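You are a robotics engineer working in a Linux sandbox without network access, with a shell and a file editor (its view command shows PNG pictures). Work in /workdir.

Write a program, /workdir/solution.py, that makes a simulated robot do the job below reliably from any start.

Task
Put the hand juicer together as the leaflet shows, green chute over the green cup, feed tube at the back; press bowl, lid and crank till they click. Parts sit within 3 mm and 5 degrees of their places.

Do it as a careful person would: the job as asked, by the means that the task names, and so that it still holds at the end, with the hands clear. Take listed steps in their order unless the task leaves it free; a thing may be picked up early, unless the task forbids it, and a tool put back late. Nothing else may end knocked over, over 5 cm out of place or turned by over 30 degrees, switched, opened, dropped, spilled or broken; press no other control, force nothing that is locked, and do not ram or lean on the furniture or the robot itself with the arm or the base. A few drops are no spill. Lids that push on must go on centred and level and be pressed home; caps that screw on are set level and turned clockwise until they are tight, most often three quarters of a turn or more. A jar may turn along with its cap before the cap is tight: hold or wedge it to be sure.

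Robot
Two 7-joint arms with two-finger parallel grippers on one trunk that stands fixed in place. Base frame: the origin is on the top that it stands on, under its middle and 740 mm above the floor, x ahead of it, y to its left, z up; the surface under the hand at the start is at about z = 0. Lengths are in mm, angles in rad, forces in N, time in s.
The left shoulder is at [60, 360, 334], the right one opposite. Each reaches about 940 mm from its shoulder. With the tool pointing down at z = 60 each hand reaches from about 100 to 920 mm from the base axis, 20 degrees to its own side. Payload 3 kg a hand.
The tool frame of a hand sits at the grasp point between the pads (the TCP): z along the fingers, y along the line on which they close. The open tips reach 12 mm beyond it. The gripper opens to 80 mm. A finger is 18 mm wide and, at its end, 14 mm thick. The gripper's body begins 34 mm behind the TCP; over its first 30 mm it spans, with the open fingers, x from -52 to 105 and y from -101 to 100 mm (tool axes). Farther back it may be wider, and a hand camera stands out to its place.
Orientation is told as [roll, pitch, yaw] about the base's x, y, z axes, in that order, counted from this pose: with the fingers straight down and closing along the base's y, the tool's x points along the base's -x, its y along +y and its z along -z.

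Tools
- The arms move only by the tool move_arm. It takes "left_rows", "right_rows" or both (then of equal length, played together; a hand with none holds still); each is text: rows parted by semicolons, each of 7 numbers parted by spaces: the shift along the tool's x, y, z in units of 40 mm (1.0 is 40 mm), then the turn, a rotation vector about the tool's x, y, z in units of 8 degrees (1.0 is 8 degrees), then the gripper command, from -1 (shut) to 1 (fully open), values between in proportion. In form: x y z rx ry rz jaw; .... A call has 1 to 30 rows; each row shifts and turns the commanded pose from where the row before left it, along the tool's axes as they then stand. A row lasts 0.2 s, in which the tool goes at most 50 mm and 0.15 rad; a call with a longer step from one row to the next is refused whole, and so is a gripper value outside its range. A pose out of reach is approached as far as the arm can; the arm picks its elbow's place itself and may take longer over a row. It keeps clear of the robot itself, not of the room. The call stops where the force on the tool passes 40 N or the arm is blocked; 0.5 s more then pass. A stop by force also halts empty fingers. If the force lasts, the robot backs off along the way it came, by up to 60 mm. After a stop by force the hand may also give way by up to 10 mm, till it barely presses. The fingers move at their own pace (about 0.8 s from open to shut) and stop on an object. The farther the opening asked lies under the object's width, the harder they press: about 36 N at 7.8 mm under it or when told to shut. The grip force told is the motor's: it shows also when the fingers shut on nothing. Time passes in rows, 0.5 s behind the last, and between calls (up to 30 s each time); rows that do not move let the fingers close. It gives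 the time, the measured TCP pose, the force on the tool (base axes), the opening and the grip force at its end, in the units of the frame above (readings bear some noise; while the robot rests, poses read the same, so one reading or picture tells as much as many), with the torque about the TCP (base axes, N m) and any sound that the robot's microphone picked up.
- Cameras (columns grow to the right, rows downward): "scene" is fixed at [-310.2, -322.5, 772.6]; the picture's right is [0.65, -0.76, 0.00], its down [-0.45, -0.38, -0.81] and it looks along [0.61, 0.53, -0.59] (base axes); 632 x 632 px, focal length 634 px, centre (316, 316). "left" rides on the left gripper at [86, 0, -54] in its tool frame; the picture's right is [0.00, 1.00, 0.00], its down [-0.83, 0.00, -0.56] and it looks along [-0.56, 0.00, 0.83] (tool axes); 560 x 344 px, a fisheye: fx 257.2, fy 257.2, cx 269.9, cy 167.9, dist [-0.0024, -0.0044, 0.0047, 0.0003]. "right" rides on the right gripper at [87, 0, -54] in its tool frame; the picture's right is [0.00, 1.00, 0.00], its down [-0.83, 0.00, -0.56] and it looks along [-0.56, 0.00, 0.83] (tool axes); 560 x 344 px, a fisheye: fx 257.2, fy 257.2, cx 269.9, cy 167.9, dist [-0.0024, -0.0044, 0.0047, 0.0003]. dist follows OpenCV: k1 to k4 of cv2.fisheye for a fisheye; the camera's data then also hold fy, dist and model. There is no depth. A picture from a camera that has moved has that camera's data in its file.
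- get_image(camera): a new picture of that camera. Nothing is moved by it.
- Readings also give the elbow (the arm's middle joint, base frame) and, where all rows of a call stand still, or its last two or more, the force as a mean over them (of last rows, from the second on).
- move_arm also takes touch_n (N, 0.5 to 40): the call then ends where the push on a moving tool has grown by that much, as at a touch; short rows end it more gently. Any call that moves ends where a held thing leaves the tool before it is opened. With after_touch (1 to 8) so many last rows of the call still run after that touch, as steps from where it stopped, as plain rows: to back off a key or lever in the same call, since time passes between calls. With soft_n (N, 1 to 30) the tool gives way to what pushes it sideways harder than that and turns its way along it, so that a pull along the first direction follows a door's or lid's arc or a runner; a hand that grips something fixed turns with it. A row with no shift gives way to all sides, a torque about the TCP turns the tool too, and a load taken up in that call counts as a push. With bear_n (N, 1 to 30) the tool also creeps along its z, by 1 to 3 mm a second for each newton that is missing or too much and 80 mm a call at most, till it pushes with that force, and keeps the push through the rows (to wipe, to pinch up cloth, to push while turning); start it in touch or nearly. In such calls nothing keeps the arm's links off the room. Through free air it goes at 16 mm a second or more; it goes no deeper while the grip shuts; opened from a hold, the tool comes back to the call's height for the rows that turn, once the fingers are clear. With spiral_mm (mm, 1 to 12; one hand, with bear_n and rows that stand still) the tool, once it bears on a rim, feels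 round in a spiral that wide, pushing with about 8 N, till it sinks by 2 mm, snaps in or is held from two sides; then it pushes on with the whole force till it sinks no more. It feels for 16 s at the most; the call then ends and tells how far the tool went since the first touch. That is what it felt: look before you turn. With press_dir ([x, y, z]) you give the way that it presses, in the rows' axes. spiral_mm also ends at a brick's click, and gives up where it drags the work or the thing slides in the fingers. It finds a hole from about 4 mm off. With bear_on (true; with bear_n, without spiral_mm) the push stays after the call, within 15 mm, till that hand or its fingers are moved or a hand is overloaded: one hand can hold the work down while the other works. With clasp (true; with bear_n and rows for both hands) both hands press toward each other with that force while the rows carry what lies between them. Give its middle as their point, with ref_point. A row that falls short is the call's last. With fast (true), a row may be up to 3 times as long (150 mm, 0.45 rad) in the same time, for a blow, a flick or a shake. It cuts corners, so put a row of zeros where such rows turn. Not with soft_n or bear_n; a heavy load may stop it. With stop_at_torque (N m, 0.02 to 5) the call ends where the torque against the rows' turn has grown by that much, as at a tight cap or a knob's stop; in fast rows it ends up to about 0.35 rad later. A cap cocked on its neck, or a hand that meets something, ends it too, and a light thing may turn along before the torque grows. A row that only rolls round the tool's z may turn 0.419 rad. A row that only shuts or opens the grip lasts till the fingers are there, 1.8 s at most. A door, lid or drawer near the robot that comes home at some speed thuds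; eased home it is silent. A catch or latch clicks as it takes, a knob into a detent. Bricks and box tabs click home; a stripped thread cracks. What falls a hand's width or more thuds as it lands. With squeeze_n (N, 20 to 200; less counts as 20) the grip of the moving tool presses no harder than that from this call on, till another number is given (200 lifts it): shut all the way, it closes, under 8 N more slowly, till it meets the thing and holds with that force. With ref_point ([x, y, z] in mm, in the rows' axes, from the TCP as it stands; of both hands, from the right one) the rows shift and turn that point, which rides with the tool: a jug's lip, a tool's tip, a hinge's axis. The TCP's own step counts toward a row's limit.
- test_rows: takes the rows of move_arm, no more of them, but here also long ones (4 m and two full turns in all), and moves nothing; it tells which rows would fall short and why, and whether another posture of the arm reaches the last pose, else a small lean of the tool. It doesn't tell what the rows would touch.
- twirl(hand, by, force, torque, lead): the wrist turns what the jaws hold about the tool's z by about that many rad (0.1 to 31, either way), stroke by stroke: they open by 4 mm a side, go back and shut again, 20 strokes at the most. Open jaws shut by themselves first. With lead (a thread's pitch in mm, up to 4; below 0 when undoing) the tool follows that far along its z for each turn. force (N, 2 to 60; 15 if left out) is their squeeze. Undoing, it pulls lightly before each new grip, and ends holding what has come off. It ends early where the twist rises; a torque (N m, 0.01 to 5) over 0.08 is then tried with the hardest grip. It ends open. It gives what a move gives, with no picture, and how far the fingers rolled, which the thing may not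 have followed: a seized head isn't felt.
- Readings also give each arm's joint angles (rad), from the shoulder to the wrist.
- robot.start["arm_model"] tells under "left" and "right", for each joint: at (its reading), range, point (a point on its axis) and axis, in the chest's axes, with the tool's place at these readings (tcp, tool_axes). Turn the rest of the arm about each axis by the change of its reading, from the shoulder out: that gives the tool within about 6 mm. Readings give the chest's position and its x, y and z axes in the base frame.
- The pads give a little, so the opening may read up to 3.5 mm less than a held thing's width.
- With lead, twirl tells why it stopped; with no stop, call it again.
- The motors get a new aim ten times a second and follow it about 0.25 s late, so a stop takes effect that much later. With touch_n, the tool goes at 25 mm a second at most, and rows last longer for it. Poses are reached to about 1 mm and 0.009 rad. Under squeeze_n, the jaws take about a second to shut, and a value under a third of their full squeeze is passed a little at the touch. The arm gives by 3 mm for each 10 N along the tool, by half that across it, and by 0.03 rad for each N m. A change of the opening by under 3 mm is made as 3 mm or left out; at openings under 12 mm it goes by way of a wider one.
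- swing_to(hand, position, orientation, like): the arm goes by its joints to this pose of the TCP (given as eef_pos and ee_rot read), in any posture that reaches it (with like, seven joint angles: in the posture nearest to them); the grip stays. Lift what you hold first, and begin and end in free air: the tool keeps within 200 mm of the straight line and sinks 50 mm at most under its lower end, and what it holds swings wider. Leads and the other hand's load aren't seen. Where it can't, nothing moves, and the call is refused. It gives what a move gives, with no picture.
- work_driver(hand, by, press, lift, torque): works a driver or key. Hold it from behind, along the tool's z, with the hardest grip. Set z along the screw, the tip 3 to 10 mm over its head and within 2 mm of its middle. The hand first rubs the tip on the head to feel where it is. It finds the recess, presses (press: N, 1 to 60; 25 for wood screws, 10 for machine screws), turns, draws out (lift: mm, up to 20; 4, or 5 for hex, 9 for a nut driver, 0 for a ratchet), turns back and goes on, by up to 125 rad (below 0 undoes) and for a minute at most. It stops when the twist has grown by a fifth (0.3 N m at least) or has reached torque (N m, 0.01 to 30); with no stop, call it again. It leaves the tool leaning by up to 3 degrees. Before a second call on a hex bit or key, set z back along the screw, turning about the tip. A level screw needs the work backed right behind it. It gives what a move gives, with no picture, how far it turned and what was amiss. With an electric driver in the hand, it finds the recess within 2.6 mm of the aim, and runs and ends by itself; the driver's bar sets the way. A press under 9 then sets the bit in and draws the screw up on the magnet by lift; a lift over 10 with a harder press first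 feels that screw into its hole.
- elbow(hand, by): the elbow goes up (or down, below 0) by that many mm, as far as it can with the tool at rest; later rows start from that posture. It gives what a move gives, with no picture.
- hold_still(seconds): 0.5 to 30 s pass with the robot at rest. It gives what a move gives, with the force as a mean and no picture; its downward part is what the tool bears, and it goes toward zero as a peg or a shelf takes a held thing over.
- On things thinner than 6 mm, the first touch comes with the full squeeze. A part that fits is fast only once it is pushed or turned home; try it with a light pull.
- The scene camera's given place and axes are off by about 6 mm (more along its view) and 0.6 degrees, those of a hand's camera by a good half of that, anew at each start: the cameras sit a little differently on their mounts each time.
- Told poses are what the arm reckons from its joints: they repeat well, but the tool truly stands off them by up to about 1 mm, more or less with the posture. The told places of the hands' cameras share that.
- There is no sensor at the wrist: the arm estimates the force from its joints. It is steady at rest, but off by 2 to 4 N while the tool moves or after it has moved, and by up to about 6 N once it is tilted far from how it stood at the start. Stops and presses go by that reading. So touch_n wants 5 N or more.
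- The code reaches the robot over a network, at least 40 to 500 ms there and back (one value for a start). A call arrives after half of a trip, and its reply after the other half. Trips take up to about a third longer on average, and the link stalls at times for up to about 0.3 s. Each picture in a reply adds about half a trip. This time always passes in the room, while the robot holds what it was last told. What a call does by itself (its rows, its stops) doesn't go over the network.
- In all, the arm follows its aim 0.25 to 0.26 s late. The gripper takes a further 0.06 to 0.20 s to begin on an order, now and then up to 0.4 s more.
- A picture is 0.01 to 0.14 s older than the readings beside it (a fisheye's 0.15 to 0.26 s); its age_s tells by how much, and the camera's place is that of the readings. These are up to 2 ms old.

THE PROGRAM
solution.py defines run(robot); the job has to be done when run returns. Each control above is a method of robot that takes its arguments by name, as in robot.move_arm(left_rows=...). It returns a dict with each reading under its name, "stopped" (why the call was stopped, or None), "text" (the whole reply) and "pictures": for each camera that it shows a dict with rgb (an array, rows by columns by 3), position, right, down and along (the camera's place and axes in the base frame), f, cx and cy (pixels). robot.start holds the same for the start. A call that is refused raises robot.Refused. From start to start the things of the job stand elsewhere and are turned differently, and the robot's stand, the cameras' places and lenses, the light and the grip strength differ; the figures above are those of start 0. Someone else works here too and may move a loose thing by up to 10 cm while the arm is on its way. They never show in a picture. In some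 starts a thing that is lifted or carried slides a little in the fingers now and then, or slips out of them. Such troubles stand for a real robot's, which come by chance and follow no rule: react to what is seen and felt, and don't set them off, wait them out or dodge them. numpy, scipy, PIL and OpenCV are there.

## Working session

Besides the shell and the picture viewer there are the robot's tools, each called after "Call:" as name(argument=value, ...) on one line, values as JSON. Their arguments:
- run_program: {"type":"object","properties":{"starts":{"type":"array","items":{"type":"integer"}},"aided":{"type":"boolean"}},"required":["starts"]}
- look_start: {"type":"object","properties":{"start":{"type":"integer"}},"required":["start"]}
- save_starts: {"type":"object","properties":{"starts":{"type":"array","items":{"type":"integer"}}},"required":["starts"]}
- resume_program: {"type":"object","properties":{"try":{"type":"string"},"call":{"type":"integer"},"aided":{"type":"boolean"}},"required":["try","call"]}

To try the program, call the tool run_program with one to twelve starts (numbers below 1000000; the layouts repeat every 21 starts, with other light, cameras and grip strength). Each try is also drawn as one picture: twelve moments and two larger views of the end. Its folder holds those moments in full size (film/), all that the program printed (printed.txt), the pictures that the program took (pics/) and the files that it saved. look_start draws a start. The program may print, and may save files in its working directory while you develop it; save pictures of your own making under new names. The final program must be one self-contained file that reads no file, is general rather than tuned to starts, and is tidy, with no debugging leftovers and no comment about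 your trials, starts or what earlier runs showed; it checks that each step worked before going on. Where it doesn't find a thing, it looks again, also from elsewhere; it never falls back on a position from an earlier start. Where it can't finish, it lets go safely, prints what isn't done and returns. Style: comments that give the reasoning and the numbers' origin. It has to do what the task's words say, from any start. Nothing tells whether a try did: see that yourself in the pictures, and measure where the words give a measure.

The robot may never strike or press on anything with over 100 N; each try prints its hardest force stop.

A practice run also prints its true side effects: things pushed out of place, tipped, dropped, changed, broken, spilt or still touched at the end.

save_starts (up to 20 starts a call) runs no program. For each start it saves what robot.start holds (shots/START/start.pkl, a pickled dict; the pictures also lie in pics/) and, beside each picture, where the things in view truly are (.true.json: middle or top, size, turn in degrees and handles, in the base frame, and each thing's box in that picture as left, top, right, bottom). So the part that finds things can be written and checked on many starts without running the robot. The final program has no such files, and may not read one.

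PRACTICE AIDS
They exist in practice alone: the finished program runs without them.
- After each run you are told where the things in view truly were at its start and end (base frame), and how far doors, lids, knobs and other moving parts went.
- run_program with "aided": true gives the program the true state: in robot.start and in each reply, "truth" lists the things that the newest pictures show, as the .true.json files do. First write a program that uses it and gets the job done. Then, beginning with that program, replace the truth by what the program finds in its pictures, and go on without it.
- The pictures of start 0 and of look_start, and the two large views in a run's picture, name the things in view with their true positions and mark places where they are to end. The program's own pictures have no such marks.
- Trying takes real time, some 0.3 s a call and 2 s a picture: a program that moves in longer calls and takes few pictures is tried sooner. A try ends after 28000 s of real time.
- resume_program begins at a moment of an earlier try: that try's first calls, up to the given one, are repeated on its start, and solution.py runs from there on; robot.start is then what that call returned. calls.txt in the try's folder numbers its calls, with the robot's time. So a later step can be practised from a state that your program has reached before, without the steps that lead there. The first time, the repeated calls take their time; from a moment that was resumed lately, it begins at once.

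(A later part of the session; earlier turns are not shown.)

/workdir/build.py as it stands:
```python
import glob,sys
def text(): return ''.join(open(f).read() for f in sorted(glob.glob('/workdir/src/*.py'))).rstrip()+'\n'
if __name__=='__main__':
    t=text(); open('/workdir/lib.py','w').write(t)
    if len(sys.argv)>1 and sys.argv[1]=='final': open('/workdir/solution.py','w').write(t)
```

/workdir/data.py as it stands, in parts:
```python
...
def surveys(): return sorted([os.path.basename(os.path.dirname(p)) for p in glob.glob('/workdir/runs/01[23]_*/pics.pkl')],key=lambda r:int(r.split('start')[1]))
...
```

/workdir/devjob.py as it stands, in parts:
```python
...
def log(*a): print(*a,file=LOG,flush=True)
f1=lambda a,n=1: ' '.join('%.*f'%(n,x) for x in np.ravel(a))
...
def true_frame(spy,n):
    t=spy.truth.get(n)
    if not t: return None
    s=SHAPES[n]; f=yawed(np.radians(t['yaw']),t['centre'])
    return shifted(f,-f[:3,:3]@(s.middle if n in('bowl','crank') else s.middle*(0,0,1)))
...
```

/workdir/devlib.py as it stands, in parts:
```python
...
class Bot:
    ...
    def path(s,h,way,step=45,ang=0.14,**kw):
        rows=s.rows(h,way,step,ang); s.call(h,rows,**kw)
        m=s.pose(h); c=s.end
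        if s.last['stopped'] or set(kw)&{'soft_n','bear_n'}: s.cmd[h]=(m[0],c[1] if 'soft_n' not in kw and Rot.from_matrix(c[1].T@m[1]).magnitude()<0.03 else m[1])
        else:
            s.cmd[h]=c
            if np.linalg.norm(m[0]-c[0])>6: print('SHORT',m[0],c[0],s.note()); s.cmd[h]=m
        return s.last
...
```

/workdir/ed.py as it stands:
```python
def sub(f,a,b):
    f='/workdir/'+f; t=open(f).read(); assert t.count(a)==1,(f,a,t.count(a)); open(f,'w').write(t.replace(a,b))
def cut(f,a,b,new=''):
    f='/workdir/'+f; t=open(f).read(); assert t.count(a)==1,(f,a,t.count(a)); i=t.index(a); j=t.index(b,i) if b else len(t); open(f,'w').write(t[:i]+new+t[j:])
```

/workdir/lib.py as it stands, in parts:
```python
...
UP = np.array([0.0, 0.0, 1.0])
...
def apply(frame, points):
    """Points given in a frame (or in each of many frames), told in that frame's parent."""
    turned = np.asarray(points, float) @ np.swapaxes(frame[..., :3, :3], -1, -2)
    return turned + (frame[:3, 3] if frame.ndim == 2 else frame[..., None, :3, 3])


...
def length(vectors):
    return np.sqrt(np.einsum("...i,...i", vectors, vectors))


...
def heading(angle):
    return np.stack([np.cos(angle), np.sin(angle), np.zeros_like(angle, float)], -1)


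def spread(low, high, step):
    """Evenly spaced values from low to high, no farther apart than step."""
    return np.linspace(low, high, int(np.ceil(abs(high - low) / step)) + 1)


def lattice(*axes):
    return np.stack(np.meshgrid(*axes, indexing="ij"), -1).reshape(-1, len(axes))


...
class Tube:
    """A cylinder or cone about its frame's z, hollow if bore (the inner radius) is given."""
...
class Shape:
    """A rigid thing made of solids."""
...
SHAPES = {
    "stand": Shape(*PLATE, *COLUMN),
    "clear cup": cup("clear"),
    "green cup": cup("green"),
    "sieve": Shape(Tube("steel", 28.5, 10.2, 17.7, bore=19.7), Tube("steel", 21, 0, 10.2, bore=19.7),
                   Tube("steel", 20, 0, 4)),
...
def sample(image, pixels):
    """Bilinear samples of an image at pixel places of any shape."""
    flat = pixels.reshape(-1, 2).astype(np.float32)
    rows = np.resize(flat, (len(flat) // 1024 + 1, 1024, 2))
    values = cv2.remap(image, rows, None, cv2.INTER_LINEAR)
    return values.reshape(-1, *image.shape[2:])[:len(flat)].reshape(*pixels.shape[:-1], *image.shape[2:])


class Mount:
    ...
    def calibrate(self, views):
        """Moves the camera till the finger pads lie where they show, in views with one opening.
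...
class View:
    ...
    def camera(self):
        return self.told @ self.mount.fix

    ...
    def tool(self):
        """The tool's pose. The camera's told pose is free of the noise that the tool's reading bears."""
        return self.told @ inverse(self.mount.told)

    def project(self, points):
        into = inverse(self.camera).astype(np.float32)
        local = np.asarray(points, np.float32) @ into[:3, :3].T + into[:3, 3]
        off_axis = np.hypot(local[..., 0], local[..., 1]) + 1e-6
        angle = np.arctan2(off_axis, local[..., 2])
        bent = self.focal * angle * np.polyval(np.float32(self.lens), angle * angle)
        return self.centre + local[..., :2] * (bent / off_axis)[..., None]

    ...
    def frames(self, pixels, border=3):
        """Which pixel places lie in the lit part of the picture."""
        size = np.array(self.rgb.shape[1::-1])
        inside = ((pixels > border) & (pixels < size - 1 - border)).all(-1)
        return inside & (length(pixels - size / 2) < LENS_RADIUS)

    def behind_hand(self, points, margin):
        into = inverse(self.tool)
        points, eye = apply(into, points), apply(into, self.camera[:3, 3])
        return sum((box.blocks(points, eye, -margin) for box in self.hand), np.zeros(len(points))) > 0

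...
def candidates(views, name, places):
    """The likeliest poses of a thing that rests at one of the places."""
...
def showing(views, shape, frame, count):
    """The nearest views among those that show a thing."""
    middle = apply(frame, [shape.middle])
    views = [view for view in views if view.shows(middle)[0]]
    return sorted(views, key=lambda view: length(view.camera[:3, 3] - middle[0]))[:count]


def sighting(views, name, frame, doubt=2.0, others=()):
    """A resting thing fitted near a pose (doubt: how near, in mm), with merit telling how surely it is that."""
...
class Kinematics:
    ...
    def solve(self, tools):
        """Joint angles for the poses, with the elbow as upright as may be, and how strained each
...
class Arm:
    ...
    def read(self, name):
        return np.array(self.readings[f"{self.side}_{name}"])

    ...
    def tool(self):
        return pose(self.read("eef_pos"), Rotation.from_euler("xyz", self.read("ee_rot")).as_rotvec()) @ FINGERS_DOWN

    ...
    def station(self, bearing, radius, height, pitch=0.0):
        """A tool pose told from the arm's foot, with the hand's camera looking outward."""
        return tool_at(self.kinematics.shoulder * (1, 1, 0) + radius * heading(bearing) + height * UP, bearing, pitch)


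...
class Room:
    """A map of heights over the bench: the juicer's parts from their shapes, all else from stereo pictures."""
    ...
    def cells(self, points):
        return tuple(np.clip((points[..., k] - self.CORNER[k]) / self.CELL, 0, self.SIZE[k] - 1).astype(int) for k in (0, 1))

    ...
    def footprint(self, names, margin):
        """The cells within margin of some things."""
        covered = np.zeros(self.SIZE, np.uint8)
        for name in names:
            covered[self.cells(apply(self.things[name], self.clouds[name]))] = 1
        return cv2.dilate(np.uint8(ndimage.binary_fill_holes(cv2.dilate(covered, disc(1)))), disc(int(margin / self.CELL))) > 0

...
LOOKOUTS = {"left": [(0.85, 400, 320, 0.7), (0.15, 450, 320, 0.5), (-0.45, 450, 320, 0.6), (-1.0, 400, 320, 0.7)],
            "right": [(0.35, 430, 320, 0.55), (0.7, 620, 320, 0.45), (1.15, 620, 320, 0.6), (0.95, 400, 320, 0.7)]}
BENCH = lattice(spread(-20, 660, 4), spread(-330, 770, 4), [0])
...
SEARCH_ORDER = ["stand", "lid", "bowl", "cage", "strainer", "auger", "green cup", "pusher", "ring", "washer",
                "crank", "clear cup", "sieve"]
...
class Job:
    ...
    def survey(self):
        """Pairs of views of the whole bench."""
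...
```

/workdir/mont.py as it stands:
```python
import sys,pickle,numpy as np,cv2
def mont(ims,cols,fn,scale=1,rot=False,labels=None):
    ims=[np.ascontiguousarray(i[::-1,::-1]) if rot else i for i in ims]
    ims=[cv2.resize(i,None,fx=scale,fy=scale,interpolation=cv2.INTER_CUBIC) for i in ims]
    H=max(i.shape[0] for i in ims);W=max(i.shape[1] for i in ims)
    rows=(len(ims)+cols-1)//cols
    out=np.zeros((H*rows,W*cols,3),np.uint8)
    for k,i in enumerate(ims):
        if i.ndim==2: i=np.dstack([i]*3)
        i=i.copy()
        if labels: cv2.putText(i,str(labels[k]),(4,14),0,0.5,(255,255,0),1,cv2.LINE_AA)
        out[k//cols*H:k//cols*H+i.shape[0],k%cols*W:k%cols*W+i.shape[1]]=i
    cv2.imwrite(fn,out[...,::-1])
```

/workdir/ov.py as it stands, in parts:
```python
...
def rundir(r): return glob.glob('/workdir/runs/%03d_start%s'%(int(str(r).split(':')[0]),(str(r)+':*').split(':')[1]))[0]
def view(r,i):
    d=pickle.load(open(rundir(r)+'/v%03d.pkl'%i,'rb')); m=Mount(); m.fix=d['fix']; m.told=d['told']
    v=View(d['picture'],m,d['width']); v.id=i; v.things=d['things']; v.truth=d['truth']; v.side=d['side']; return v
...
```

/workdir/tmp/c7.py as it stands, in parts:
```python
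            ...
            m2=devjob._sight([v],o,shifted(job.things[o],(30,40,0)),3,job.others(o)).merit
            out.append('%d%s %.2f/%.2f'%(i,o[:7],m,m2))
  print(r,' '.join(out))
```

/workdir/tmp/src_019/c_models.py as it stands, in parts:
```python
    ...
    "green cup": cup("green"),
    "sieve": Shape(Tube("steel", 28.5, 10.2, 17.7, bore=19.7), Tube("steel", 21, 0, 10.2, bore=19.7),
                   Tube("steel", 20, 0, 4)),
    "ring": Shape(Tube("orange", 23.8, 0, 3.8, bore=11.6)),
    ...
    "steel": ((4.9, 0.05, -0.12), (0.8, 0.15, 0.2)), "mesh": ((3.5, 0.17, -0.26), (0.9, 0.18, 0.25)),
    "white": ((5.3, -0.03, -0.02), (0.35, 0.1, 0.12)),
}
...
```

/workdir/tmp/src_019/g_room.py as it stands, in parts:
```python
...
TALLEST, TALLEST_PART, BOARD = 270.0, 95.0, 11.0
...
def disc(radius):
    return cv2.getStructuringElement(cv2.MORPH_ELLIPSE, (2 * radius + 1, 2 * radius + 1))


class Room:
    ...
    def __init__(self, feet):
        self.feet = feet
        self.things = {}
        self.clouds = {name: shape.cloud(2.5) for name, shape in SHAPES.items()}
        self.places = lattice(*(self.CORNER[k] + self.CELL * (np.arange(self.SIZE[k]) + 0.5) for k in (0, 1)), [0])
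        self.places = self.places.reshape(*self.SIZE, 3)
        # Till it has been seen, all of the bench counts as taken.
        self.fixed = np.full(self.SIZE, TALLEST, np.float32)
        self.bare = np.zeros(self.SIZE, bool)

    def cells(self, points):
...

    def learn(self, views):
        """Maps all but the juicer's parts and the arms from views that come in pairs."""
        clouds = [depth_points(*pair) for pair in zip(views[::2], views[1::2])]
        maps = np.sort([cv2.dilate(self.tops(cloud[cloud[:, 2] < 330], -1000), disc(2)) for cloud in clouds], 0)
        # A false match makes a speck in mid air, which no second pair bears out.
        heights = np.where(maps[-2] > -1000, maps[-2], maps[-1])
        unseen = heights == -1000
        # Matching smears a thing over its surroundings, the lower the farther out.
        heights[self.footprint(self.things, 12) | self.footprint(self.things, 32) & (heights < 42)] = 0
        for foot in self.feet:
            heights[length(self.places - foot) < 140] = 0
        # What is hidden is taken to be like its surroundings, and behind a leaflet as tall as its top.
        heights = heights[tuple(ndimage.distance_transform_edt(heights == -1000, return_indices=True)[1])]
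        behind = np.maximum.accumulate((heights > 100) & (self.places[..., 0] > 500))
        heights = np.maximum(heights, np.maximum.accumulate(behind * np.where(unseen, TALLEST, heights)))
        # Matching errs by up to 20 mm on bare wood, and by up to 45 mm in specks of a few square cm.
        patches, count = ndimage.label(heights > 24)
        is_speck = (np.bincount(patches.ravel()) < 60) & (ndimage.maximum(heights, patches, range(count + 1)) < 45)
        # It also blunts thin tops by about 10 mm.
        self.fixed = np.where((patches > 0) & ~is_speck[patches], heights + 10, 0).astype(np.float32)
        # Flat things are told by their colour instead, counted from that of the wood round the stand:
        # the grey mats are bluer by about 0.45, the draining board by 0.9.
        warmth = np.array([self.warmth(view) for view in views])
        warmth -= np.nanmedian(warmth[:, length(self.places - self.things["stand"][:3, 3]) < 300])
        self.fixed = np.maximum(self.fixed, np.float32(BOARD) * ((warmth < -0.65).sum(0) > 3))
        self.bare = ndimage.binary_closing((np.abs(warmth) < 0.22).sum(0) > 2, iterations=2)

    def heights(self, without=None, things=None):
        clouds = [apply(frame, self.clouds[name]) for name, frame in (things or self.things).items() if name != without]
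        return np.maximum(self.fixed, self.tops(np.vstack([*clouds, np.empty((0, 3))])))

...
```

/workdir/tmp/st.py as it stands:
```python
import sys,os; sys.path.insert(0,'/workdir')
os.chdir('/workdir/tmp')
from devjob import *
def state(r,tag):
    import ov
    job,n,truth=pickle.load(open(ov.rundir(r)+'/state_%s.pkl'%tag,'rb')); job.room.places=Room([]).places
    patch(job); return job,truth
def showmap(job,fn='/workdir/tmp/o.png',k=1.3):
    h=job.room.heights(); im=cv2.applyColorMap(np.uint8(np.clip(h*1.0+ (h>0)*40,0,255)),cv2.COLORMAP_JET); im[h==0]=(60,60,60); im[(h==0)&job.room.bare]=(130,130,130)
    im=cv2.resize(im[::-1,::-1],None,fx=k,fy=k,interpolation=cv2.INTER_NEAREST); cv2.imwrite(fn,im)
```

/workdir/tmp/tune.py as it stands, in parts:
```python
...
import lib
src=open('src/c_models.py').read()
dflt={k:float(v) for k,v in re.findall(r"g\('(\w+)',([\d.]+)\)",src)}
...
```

View /workdir/tmp/o.png

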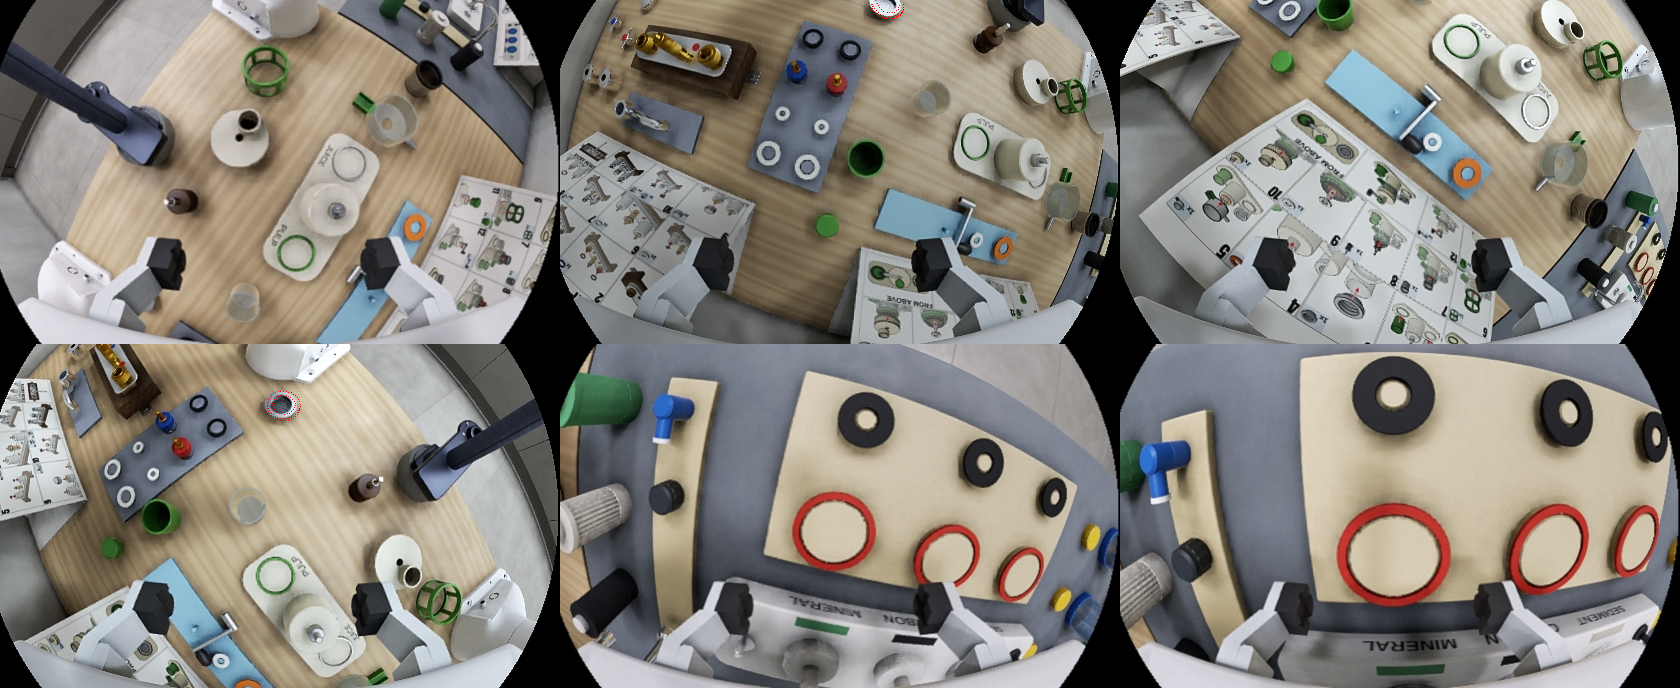

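```bash
cd /workdir && cat > tmp/s2.py <<'E'
from st import *
import ov
from mont import mont
job,truth=state(21,'clear_cup')
V={h:ov.view(21,i) for h,i in (('left',0),('right',8))}
def fake(arm,tool):
    v=copy.copy(V[arm.side]); v.told=tool@v.mount.told; return v
P=lattice(spread(0,660,10),spread(-340,640,10),[20])
def cover(L):
    best=[]
    for arm in job.arms:
        for lo in L[arm.side]:
            t=arm.station(*lo); v=fake(arm,t)
            ok=v.frames(v.project(P),30)&~v.behind_hand(P,8)
            best.append(np.where(ok,length(P-v.camera[:3,3]),900))
            q,s=arm.kinematics.solve(t[None]); print(arm.side,lo,t[:3,3].round(),s.round(1),q.round(1))
    return np.sort(best,0)
def img(b):
    im=cv2.applyColorMap(np.uint8(np.clip((b-350)/300*255,0,255)).reshape(67,99),cv2.COLORMAP_JET)
    return cv2.resize(im[::-1,::-1,::-1],None,fx=5,fy=5,interpolation=cv2.INTER_NEAREST)
L2={"left":LOOKOUTS['left'],"right":[(0.3,380,320,0.95),(0.25,470,320,0.5),(0.7,620,320,0.45),(1.15,620,320,0.6),(0.95,400,320,0.7)]}
a=cover(LOOKOUTS); b=cover(L2)
ims=[img(a[0]),img(a[1]),img(b[0]),img(b[1])]
import glob
for r,i in (('19:0',None),('19:9',None)):
    l=[x for x in open(ov.rundir(r)+'/log.txt') if 'sight confirm sieve' in x]; print(l)
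    if l:
        i=int(l[-1].split(']')[0].split('[')[1].split(',')[-1]); ims.append(ov.view(r,i).rgb)
mont(ims,2,'/workdir/tmp/o.png',1)
E
cd tmp && python3 s2.py
```

```text
left (0.85, 400, 320, 0.7) [324. 661. 320.] [0.] [[-0.8  0.   0.   2.1  0.   1.8 -0. ]]
left (0.15, 450, 320, 0.5) [505. 427. 320.] [0.] [[-0.1  0.   0.   2.   0.   1.6 -0. ]]
left (-0.45, 450, 320, 0.6) [465. 164. 320.] [0.] [[ 0.5  0.1  0.   1.9  0.   1.7 -0. ]]
left (-1.0, 400, 320, 0.7) [276.  23. 320.] [0.] [[ 1.   0.   0.   2.1  0.   1.8 -0. ]]
right (0.35, 430, 320, 0.55) [ 464. -213.  320.] [0.] [[ 0.3  0.  -0.   2.  -0.   1.6  0. ]]
right (0.7, 620, 320, 0.45) [534.  39. 320.] [0.] [[ 0.7  0.6 -0.   1.3 -0.   1.8  0. ]]
right (1.15, 620, 320, 0.6) [313. 206. 320.] [0.] [[ 1.1  0.7  0.   1.  -0.   2.   0. ]]
right (0.95, 400, 320, 0.7) [293. -35. 320.] [0.] [[ 0.9  0.  -0.   2.1 -0.   1.8  0. ]]
left (0.85, 400, 320, 0.7) [324. 661. 320.] [0.] [[-0.8  0.   0.   2.1  0.   1.8 -0. ]]
left (0.15, 450, 320, 0.5) [505. 427. 320.] [0.] [[-0.1  0.   0.   2.   0.   1.6 -0. ]]
left (-0.45, 450, 320, 0.6) [465. 164. 320.] [0.] [[ 0.5  0.1  0.   1.9  0.   1.7 -0. ]]
left (-1.0, 400, 320, 0.7) [276.  23. 320.] [0.] [[ 1.   0.   0.   2.1  0.   1.8 -0. ]]
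right (0.3, 380, 320, 0.95) [ 423. -248.  320.] [0.] [[ 0.3  0.1 -0.   2.  -0.   2.   0. ]]
right (0.25, 470, 320, 0.5) [ 515. -244.  320.] [0.] [[ 0.2  0.1 -0.   1.9 -0.   1.6  0. ]]
right (0.7, 620, 320, 0.45) [534.  39. 320.] [0.] [[ 0.7  0.6 -0.   1.3 -0.   1.8  0. ]]
right (1.15, 620, 320, 0.6) [313. 206. 320.] [0.] [[ 1.1  0.7  0.   1.  -0.   2.   0. ]]
right (0.95, 400, 320, 0.7) [293. -35. 320.] [0.] [[ 0.9  0.  -0.   2.1 -0.   1.8  0. ]]
['    sight confirm sieve [32] merit 0.52 score 0.70 at 117.3 126.2 -0.5 step 5.2 -1.7 -1.0 err 0.3 0.2 -0.7\n', '    sight confirm sieve [32, 33] merit 0.56 score 0.72 at 117.2 126.3 -0.6 step -0.0 0.1 -0.0 err 0.2 0.3 -0.7\n']
[]
```

View /workdir/tmp/o.png

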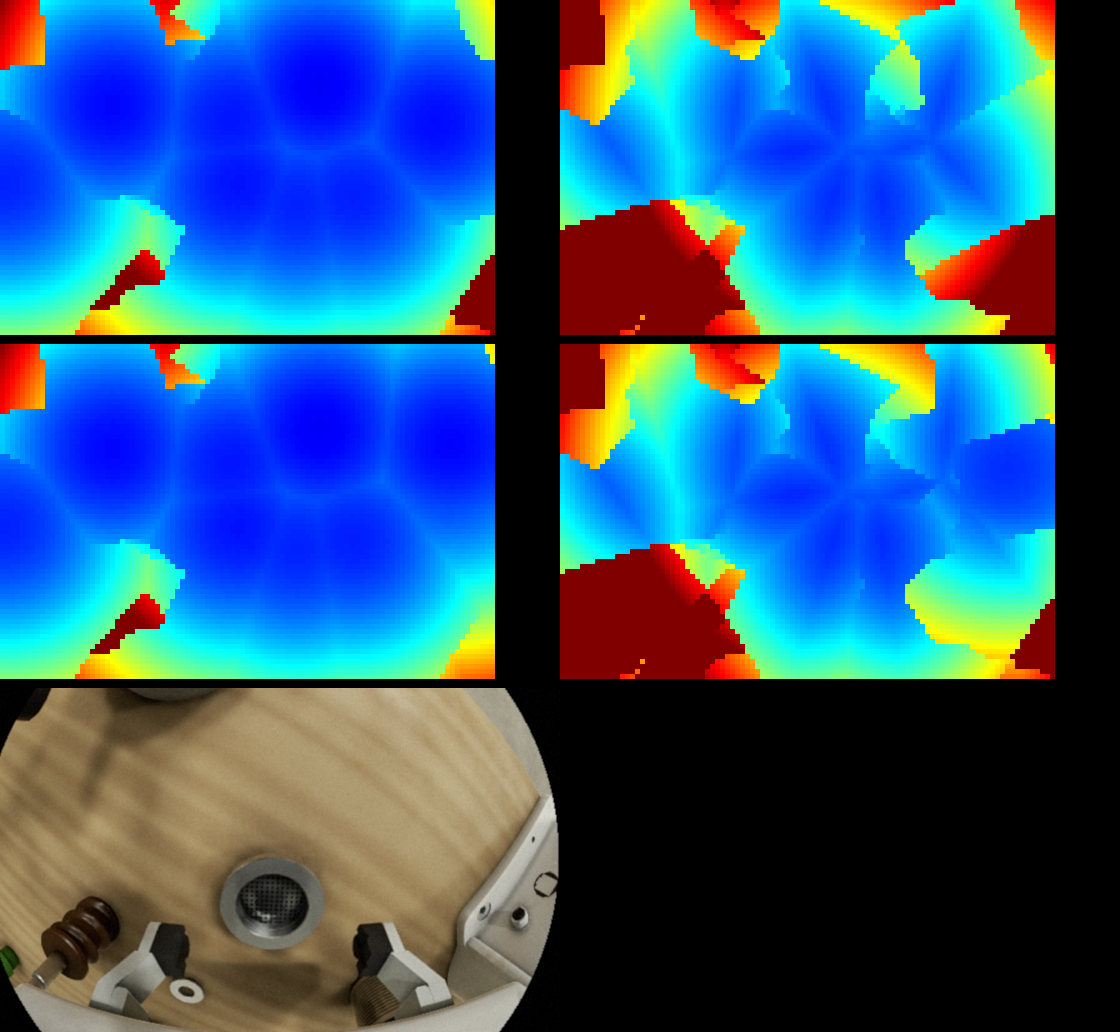

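```bash
cd /workdir && grep -h "sight confirm" runs/01[5-9]*/log.txt runs/02*/log.txt | awk '{n=$3; if($4!~/\[/) n=$3"_"$4; for(i=1;i<=NF;i++) if($i=="merit") print n,$(i+1),$(i+3)}' | sort | awk '{a[$1]=a[$1]" "$2"/"$3} END{for(k in a) print k,a[k]}'
cat > tmp/bench.py <<'E'
from st import *
import ov,data,glob
def all_surveys():
    for r in data.surveys():
        V,T=data.survey(r); yield r[4:],V,T
    for d in sorted(glob.glob('/workdir/runs/0*_start*/v016.pkl')):
        r=d.split('/')[3]; key='%d:%s'%(int(r[:3]),r.split('start')[1])
        if not os.path.exists(d[:-8]+'log.txt') or 'found stand' not in open(d[:-8]+'log.txt').read(): continue
        n=18 if int(r[:3])>23 else 16
        V=[ov.view(key,i) for i in range(n)]
        for v in V: v.mount.fix=(V[7] if v.side=='left' else V[-1]).mount.fix
        L=ov.view(key,n)
        # the right mount is calibrated after its last view
        R=[v for v in V if v.side=='right']; m=R[-1].mount
        for v in R: v.mount=m
        m.calibrate(R); Lv=[v for v in V if v.side=='left']; m=Lv[-1].mount
        for v in Lv: v.mount=m
        m.calibrate(Lv)
        class S: truth=V[-1].truth
        T={n:true_frame(S,n) for n in SHAPES if n in S.truth}; T.update({n+'_raw':t for n,t in S.truth.items()})
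        yield r,V,T
if __name__=='__main__':
    for r,V,T in all_surveys():
        if 'sieve' not in T: continue
        out=[]
        for v in showing(V,SHAPES['sieve'],T['sieve'],2):
            c=sample(v.tones,v.project(apply(T['sieve'],lattice((-8,0,8),(-8,0,8),[4])))).mean(0)
            k=sample(v.tones,v.project(apply(T['sieve'],24*heading(np.arange(12)*0.52)+17.7*UP))).mean(0)
            out.append(f1(c,2)+' / '+f1(k,2))
        print(r,' | '.join(out))
E
cd tmp && python3 bench.py
```

```text
sieve  0.17/0.33 0.17/0.34 0.19/0.36 0.19/0.43 0.23/0.37 0.24/0.34 0.24/0.39 0.28/0.38 0.29/0.38 0.30/0.40 0.31/0.41 0.52/0.70 0.56/0.72
stand  0.20/0.47 0.27/0.69 0.29/0.67
washer  0.32/0.73 0.39/0.73 0.41/0.71 0.42/0.73 0.42/0.76 0.55/0.78 0.61/0.81
strainer  0.46/0.62 0.46/0.67
lid  0.58/0.72 0.58/0.74 0.65/0.80 0.68/0.77
auger  0.37/0.69 0.41/0.68
ring  0.49/0.83 0.50/0.87
green_cup  0.48/0.85 0.51/0.81 0.51/0.83 0.56/0.83
crank  0.10/0.21 0.36/0.49 0.37/0.66 0.38/0.66 0.40/0.58 0.42/0.69 0.42/0.71 0.43/0.70 0.44/0.60 0.44/0.71 0.49/0.59 0.49/0.63 0.52/0.66 0.52/0.70
clear_cup  0.43/0.58 0.45/0.57 0.52/0.73 0.52/0.73 0.53/0.74 0.54/0.75 0.54/0.75 0.54/0.77 0.55/0.76 0.56/0.73 0.57/0.75 0.57/0.75 0.57/0.75 0.58/0.76 0.59/0.77 0.60/0.79
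pusher  0.51/0.66 0.51/0.69 0.55/0.65 0.57/0.71
cage  0.43/0.66 0.46/0.75
bowl  0.39/0.59 0.41/0.65
start0 4.57 0.00 -0.01 / 5.18 0.02 -0.01 | 4.88 0.00 0.01 / 5.27 0.02 -0.01
start1 5.21 0.04 -0.02 / 5.46 0.02 -0.02 | 5.57 0.00 -0.00 / 5.57 0.00 -0.01
start2 4.05 -0.01 -0.03 / 4.95 0.00 -0.07 | 5.13 -0.03 0.02 / 5.40 -0.02 0.01
start3 4.52 -0.08 0.02 / 5.37 -0.07 0.02 | 4.79 -0.08 0.05 / 5.43 -0.07 0.02
start4 4.21 0.05 -0.07 / 5.11 0.05 -0.07 | 4.08 0.06 -0.09 / 4.96 0.05 -0.10
start6 5.57 0.00 -0.00 / 5.57 0.00 -0.00 | 4.77 -0.01 -0.04 / 5.32 0.01 -0.03
start9 4.58 -0.06 0.08 / 5.20 -0.03 0.04 | 4.38 -0.07 0.09 / 5.06 -0.03 0.03
start10 4.03 0.03 -0.10 / 5.06 0.04 -0.08 | 4.65 0.04 -0.06 / 5.33 0.03 -0.04
start12 4.25 -0.10 0.05 / 5.35 -0.04 0.02 | 5.37 -0.06 0.05 / 5.55 -0.02 0.01
start13 4.81 -0.03 0.01 / 5.47 -0.02 -0.00 | 5.28 -0.03 0.02 / 5.53 -0.01 -0.00
start14 4.88 0.02 -0.05 / 5.48 0.02 -0.03 | 5.14 0.02 -0.04 / 5.56 0.01 -0.02
start17 4.48 0.05 -0.10 / 5.24 0.05 -0.07 | 4.28 0.01 -0.11 / 4.99 0.03 -0.11
015_start5 4.31 0.02 -0.02 / 5.28 0.02 -0.01 | 4.77 0.01 0.01 / 5.39 0.01 0.00
019_start0 4.56 0.00 -0.00 / 5.20 0.02 -0.02 | 5.41 -0.00 -0.04 / 5.49 0.01 -0.05
019_start9 4.60 -0.06 0.08 / 5.24 -0.03 0.04 | 4.30 -0.07 0.08 / 4.99 -0.03 0.03
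020_start6 5.57 0.00 -0.00 / 5.57 0.00 -0.00 | 4.71 -0.02 -0.04 / 5.37 0.01 -0.03
021_start9 4.59 -0.06 0.08 / 5.24 -0.03 0.04 | 4.27 -0.07 0.08 / 4.99 -0.03 0.03
```

```bash
cd /workdir && cat > tmp/e1.py <<'E'
import sys; sys.path.insert(0,'/workdir')
from ed import *
sub('src/c_models.py','''    "sieve": Shape(Tube("steel", 28.5, 10.2, 17.7, bore=19.7), Tube("steel", 21, 0, 10.2, bore=19.7),
                   Tube("steel", 20, 0, 4)),''','''    "sieve": Shape(Tube("chrome", 28.5, 10.2, 17.7, bore=19.7), Tube("chrome", 21, 0, 10.2, bore=19.7),
                   Tube("chrome", 20, 0, 4)),''')
sub('src/c_models.py','''    "white": ((5.3, -0.03, -0.02), (0.35, 0.1, 0.12)),''','''    "white": ((5.3, -0.03, -0.02), (0.35, 0.1, 0.12)), "chrome": ((5.0, 0.0, -0.04), (0.8, 0.08, 0.12)),''')
E
python3 tmp/e1.py && python3 build.py && cat > tmp/b2.py <<'E'
from bench import *
names=sys.argv[1].split(',') if len(sys.argv)>1 else SEARCH_ORDER
for r,V,T in all_surveys():
    room=Room([]); out=[]
    for name in names:
        if name not in T: continue
        room.things.clear(); room.things.update({n:T[n] for n in SEARCH_ORDER[:SEARCH_ORDER.index(name)] if n in T and n!='crank'})
        taken=room.footprint(room.things,6); places=BENCH[~taken[room.cells(BENCH)]]
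        oth=[(SHAPES[n],f) for n,f in room.things.items()]
        fits=[lib.sighting(nr,name,f,others=oth) for f in candidates(V[::2],name,places) if (nr:=showing(V,SHAPES[name],f,6))]
        c=np.array(T[name+'_raw']['centre'])
        ok=[length((apply(f.frame,SHAPES[name].middle)-c)[:2])<15 for f in fits]
        t=max([f for f,o in zip(fits,ok) if o],key=lambda f:f.merit,default=None); w=max([f for f,o in zip(fits,ok) if not o],key=lambda f:f.merit,default=None)
        out.append('%s %s vs %s'%(name[:7],'%.2f/%.2f'%(t.merit,t.score) if t else 'NONE','%.2f/%.2f(%d,%d)'%(w.merit,w.score,*w.frame[:2,3]) if w else '-'))
    print(r,' | '.join(out),flush=True)
E
cd tmp && time python3 b2.py "sieve,clear cup,washer,pusher"
```

```text
start0 sieve 0.41/0.48 vs 0.31/0.36(457,-244) | clear c 0.39/0.43 vs 0.21/0.26(568,63) | washer 0.48/0.63 vs 0.30/0.43(454,-238) | pusher 0.57/0.67 vs 0.16/0.27(232,609)
start1 sieve 0.47/0.63 vs 0.31/0.41(458,-280) | clear c 0.40/0.46 vs 0.19/0.31(312,698) | washer 0.64/0.75 vs 0.30/0.46(454,-274) | pusher 0.53/0.63 vs 0.22/0.27(240,513)
start2 sieve 0.56/0.67 vs 0.28/0.34(461,-286) | clear c 0.39/0.46 vs 0.18/0.23(576,-143) | washer 0.53/0.66 vs 0.28/0.39(458,-287) | pusher 0.48/0.59 vs 0.21/0.25(242,514)
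start3 sieve 0.60/0.78 vs 0.36/0.42(457,-280) | clear c 0.43/0.48 vs 0.21/0.28(568,-1) | washer 0.70/0.88 vs 0.31/0.48(457,-282) | pusher 0.53/0.66 vs 0.16/0.25(243,516)
start4 sieve 0.53/0.69 vs 0.35/0.42(458,-280) | clear c 0.42/0.48 vs 0.20/0.24(562,45) | washer 0.70/0.81 vs 0.29/0.44(455,-274) | pusher 0.53/0.67 vs 0.22/0.26(244,514)
start6 sieve 0.53/0.64 vs 0.38/0.43(458,-42) | clear c 0.39/0.43 vs 0.20/0.24(569,266) | washer 0.66/0.75 vs 0.37/0.42(453,-38) | pusher 0.52/0.63 vs 0.14/0.29(575,195)
start9 sieve 0.37/0.60 vs 0.26/0.53(306,723) | clear c 0.44/0.51 vs 0.20/0.33(304,728) | washer 0.64/0.85 vs 0.30/0.49(460,-281) | pusher 0.54/0.69 vs 0.14/0.22(244,516)
start10 sieve 0.52/0.66 vs 0.36/0.41(457,-141) | clear c 0.40/0.46 vs 0.20/0.29(194,31) | washer 0.67/0.77 vs 0.31/0.42(454,-136) | pusher 0.47/0.57 vs 0.15/0.21(250,698)
start12 sieve 0.52/0.77 vs 0.30/0.51(303,723) | clear c 0.41/0.49 vs 0.18/0.31(303,728) | washer 0.59/0.80 vs 0.31/0.46(461,-280) | pusher 0.51/0.67 vs 0.16/0.25(244,517)
start13 sieve 0.50/0.63 vs 0.35/0.43(458,-279) | clear c 0.46/0.50 vs 0.20/0.24(575,-9) | washer 0.74/0.86 vs 0.33/0.46(461,-281) | pusher 0.47/0.62 vs 0.16/0.22(245,517)
start14 sieve 0.54/0.65 vs 0.35/0.40(459,-281) | clear c 0.35/0.40 vs 0.19/0.27(309,709) | washer 0.55/0.66 vs 0.30/0.45(461,-282) | pusher 0.42/0.52 vs 0.18/0.23(243,512)
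start17 sieve 0.52/0.69 vs 0.30/0.40(456,-280) | clear c 0.35/0.44 vs 0.18/0.29(303,725) | washer 0.70/0.83 vs 0.21/0.40(459,-275) | pusher 0.46/0.60 vs 0.20/0.25(242,513)
015_start5 sieve 0.69/0.81 vs 0.27/0.32(464,-287) | clear c 0.41/0.46 vs 0.19/0.25(568,-53) | washer 0.70/0.81 vs 0.30/0.47(460,-283) | pusher 0.56/0.67 vs 0.22/0.28(244,512)
019_start0 sieve 0.41/0.48 vs 0.35/0.41(458,-245) | clear c 0.38/0.42 vs 0.20/0.26(568,63) | washer 0.40/0.52 vs 0.33/0.43(462,-180) | pusher 0.57/0.67 vs 0.17/0.25(242,610)
019_start9 sieve 0.37/0.60 vs 0.25/0.52(306,723) | clear c 0.44/0.51 vs 0.19/0.27(567,-50) | washer 0.64/0.85 vs 0.31/0.44(452,-279) | pusher 0.55/0.70 vs 0.15/0.22(244,516)
020_start6 sieve 0.53/0.65 vs 0.35/0.39(458,22) | clear c 0.39/0.42 vs 0.19/0.23(569,263) | washer 0.69/0.78 vs 0.36/0.41(454,-38) | pusher 0.53/0.63 vs 0.14/0.29(574,192)
021_start9 sieve 0.37/0.61 vs 0.25/0.53(306,723) | clear c 0.44/0.52 vs 0.19/0.27(567,-50) | washer 0.65/0.86 vs 0.30/0.48(460,-281) | pusher 0.53/0.68 vs 0.15/0.22(244,516)
real	3m22.428s
user	4m9.834s
sys	0m1.686s
```

```bash
cd /workdir && cat > tmp/e2.py <<'E'
import sys; sys.path.insert(0,'/workdir')
from ed import *
cut('src/g_room.py','''        self.fixed = np.where((patches > 0) & ~is_speck''','''    def heights(self''','''        self.fixed = np.where((patches > 0) & ~is_speck[patches], heights + 10, BOARD * self.board).astype(np.float32)

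''')
sub('src/g_room.py','''    def learn(self, views):
''','''    def learn_ground(self, views):
        """Tells flat things by their colour, counted from that of the wood round the stand: the other
        kits' grey mats are bluer by about 0.45, the draining board by 0.9."""
        warmth = np.array([self.warmth(view) for view in views])
        warmth -= np.nanmedian(warmth[:, length(self.places - self.things["stand"][:3, 3]) < 300])
        self.board = (warmth < -0.65).sum(0) > 3
        self.bare = ndimage.binary_closing((np.abs(warmth) < 0.22).sum(0) > 2, iterations=2)
        # The mats are wider than 110 mm, and the juicer's parts are narrower.
        covered = ~self.bare & ~self.board & ~self.footprint(["stand"], 10)
        self.mats = cv2.morphologyEx(np.uint8(covered), cv2.MORPH_OPEN, disc(27)) > 0

    def homeliness(self, point):
        """How likely a place is for a part of this kit: they lie round their stand, and not on a mat."""
        apart = length(point - self.things["stand"][:3, 3]) if "stand" in self.things else 0
        return (1 - 0.6 * self.mats[self.cells(point)]) / (1 + (apart / 650) ** 6)

    def learn_heights(self, views):
''')
sub('src/g_room.py','''        self.bare = np.zeros(self.SIZE, bool)
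''','''        self.bare = self.board = self.mats = np.zeros(self.SIZE, bool)
''')
E
python3 tmp/e2.py && python3 build.py && cat > tmp/b3.py <<'E'
from bench import *
from mont import mont
ims=[]
for r,V,T in all_surveys():
    if r[0]=='0' and r!='015_start5': continue
    room=Room([]); room.things['stand']=T['stand']; room.learn_ground(V)
    im=np.zeros((*room.SIZE,3),np.uint8); im[room.bare]=(200,160,100); im[room.board]=(100,200,255); im[room.mats]=(120,120,120)
    bad=[]
    for n in SHAPES:
        if n+'_raw' in T:
            c=np.array(T[n+'_raw']['centre'],float); i,j=room.cells(c); cv2.circle(im,(int(j),int(i)),5,(255,0,0),-1); 
            if room.homeliness(c)<0.9: bad.append((n,round(room.homeliness(c),2)))
    print(r,bad)
    ims.append(np.ascontiguousarray(im[::-1,::-1][60:460]))
mont(ims[:12],3,'/workdir/tmp/o.png',0.6)
E
cd tmp && python3 b3.py
```

```text
start0 []
start1 []
start2 []
start3 []
start4 []
start6 []
start9 []
start10 []
start12 []
start13 []
start14 []
start17 []
015_start5 []
```

View /workdir/tmp/o.png

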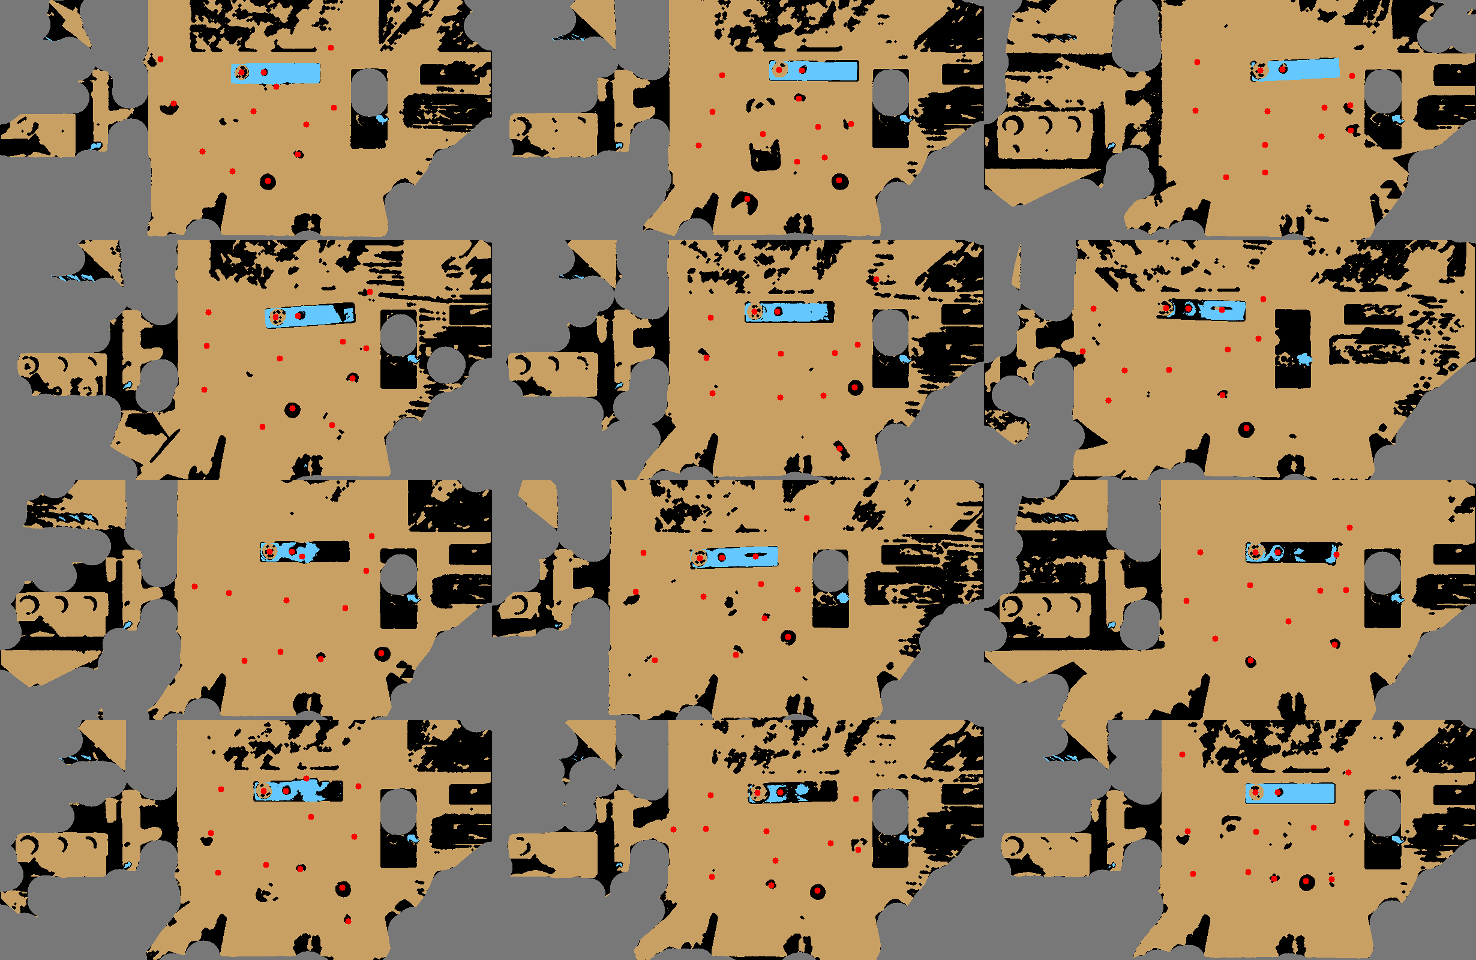

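```bash
cd /workdir && cat > tmp/e3.py <<'E'
import sys; sys.path.insert(0,'/workdir')
from ed import *
cut('src/g_room.py','''        self.board = (warmth < -0.65)''','''    def homeliness''','''        self.bare = ndimage.binary_closing((np.abs(warmth) < 0.22).sum(0) > 2, iterations=2)
        # The board is over 60 mm wide and the mats over 110 mm; no part hides that much wood but the stand.
        others = np.uint8(~self.bare & ~self.footprint(["stand"], 14))
        self.covered, self.mats = (cv2.morphologyEx(others, cv2.MORPH_OPEN, disc(size)) > 0 for size in (7, 23))

''')
sub('src/g_room.py','self.bare = self.board = self.mats','self.bare = self.covered = self.mats')
sub('src/g_room.py','''        self.fixed = np.where((patches > 0) & ~is_speck[patches], heights + 10, BOARD * self.board).astype(np.float32)
''','''        flat = BOARD * (self.covered & ~self.footprint(self.things.keys() - {"ring", "washer", "crank"}, 14))
        self.fixed = np.where((patches > 0) & ~is_speck[patches], heights + 10, flat).astype(np.float32)
''')
sub('src/g_room.py','''        # It also blunts thin tops by about 10 mm.
        flat = BOARD * (self.covered & ~self.footprint(self.things.keys() - {"ring", "washer", "crank"}, 14))
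''','''        flat = BOARD * (self.covered & ~self.footprint(self.things.keys() - {"ring", "washer", "crank"}, 14))
        # Matching also blunts thin tops by about 10 mm.
''')
E
python3 tmp/e3.py && python3 build.py && sed -i 's/im\[room.board\]/im[room.covered]/' tmp/b3.py && cd tmp && python3 b3.py
```

```text
start0 []
start1 []
start2 []
start3 []
start4 []
start6 []
start9 []
start10 []
start12 []
start13 []
start14 []
start17 []
015_start5 []
```

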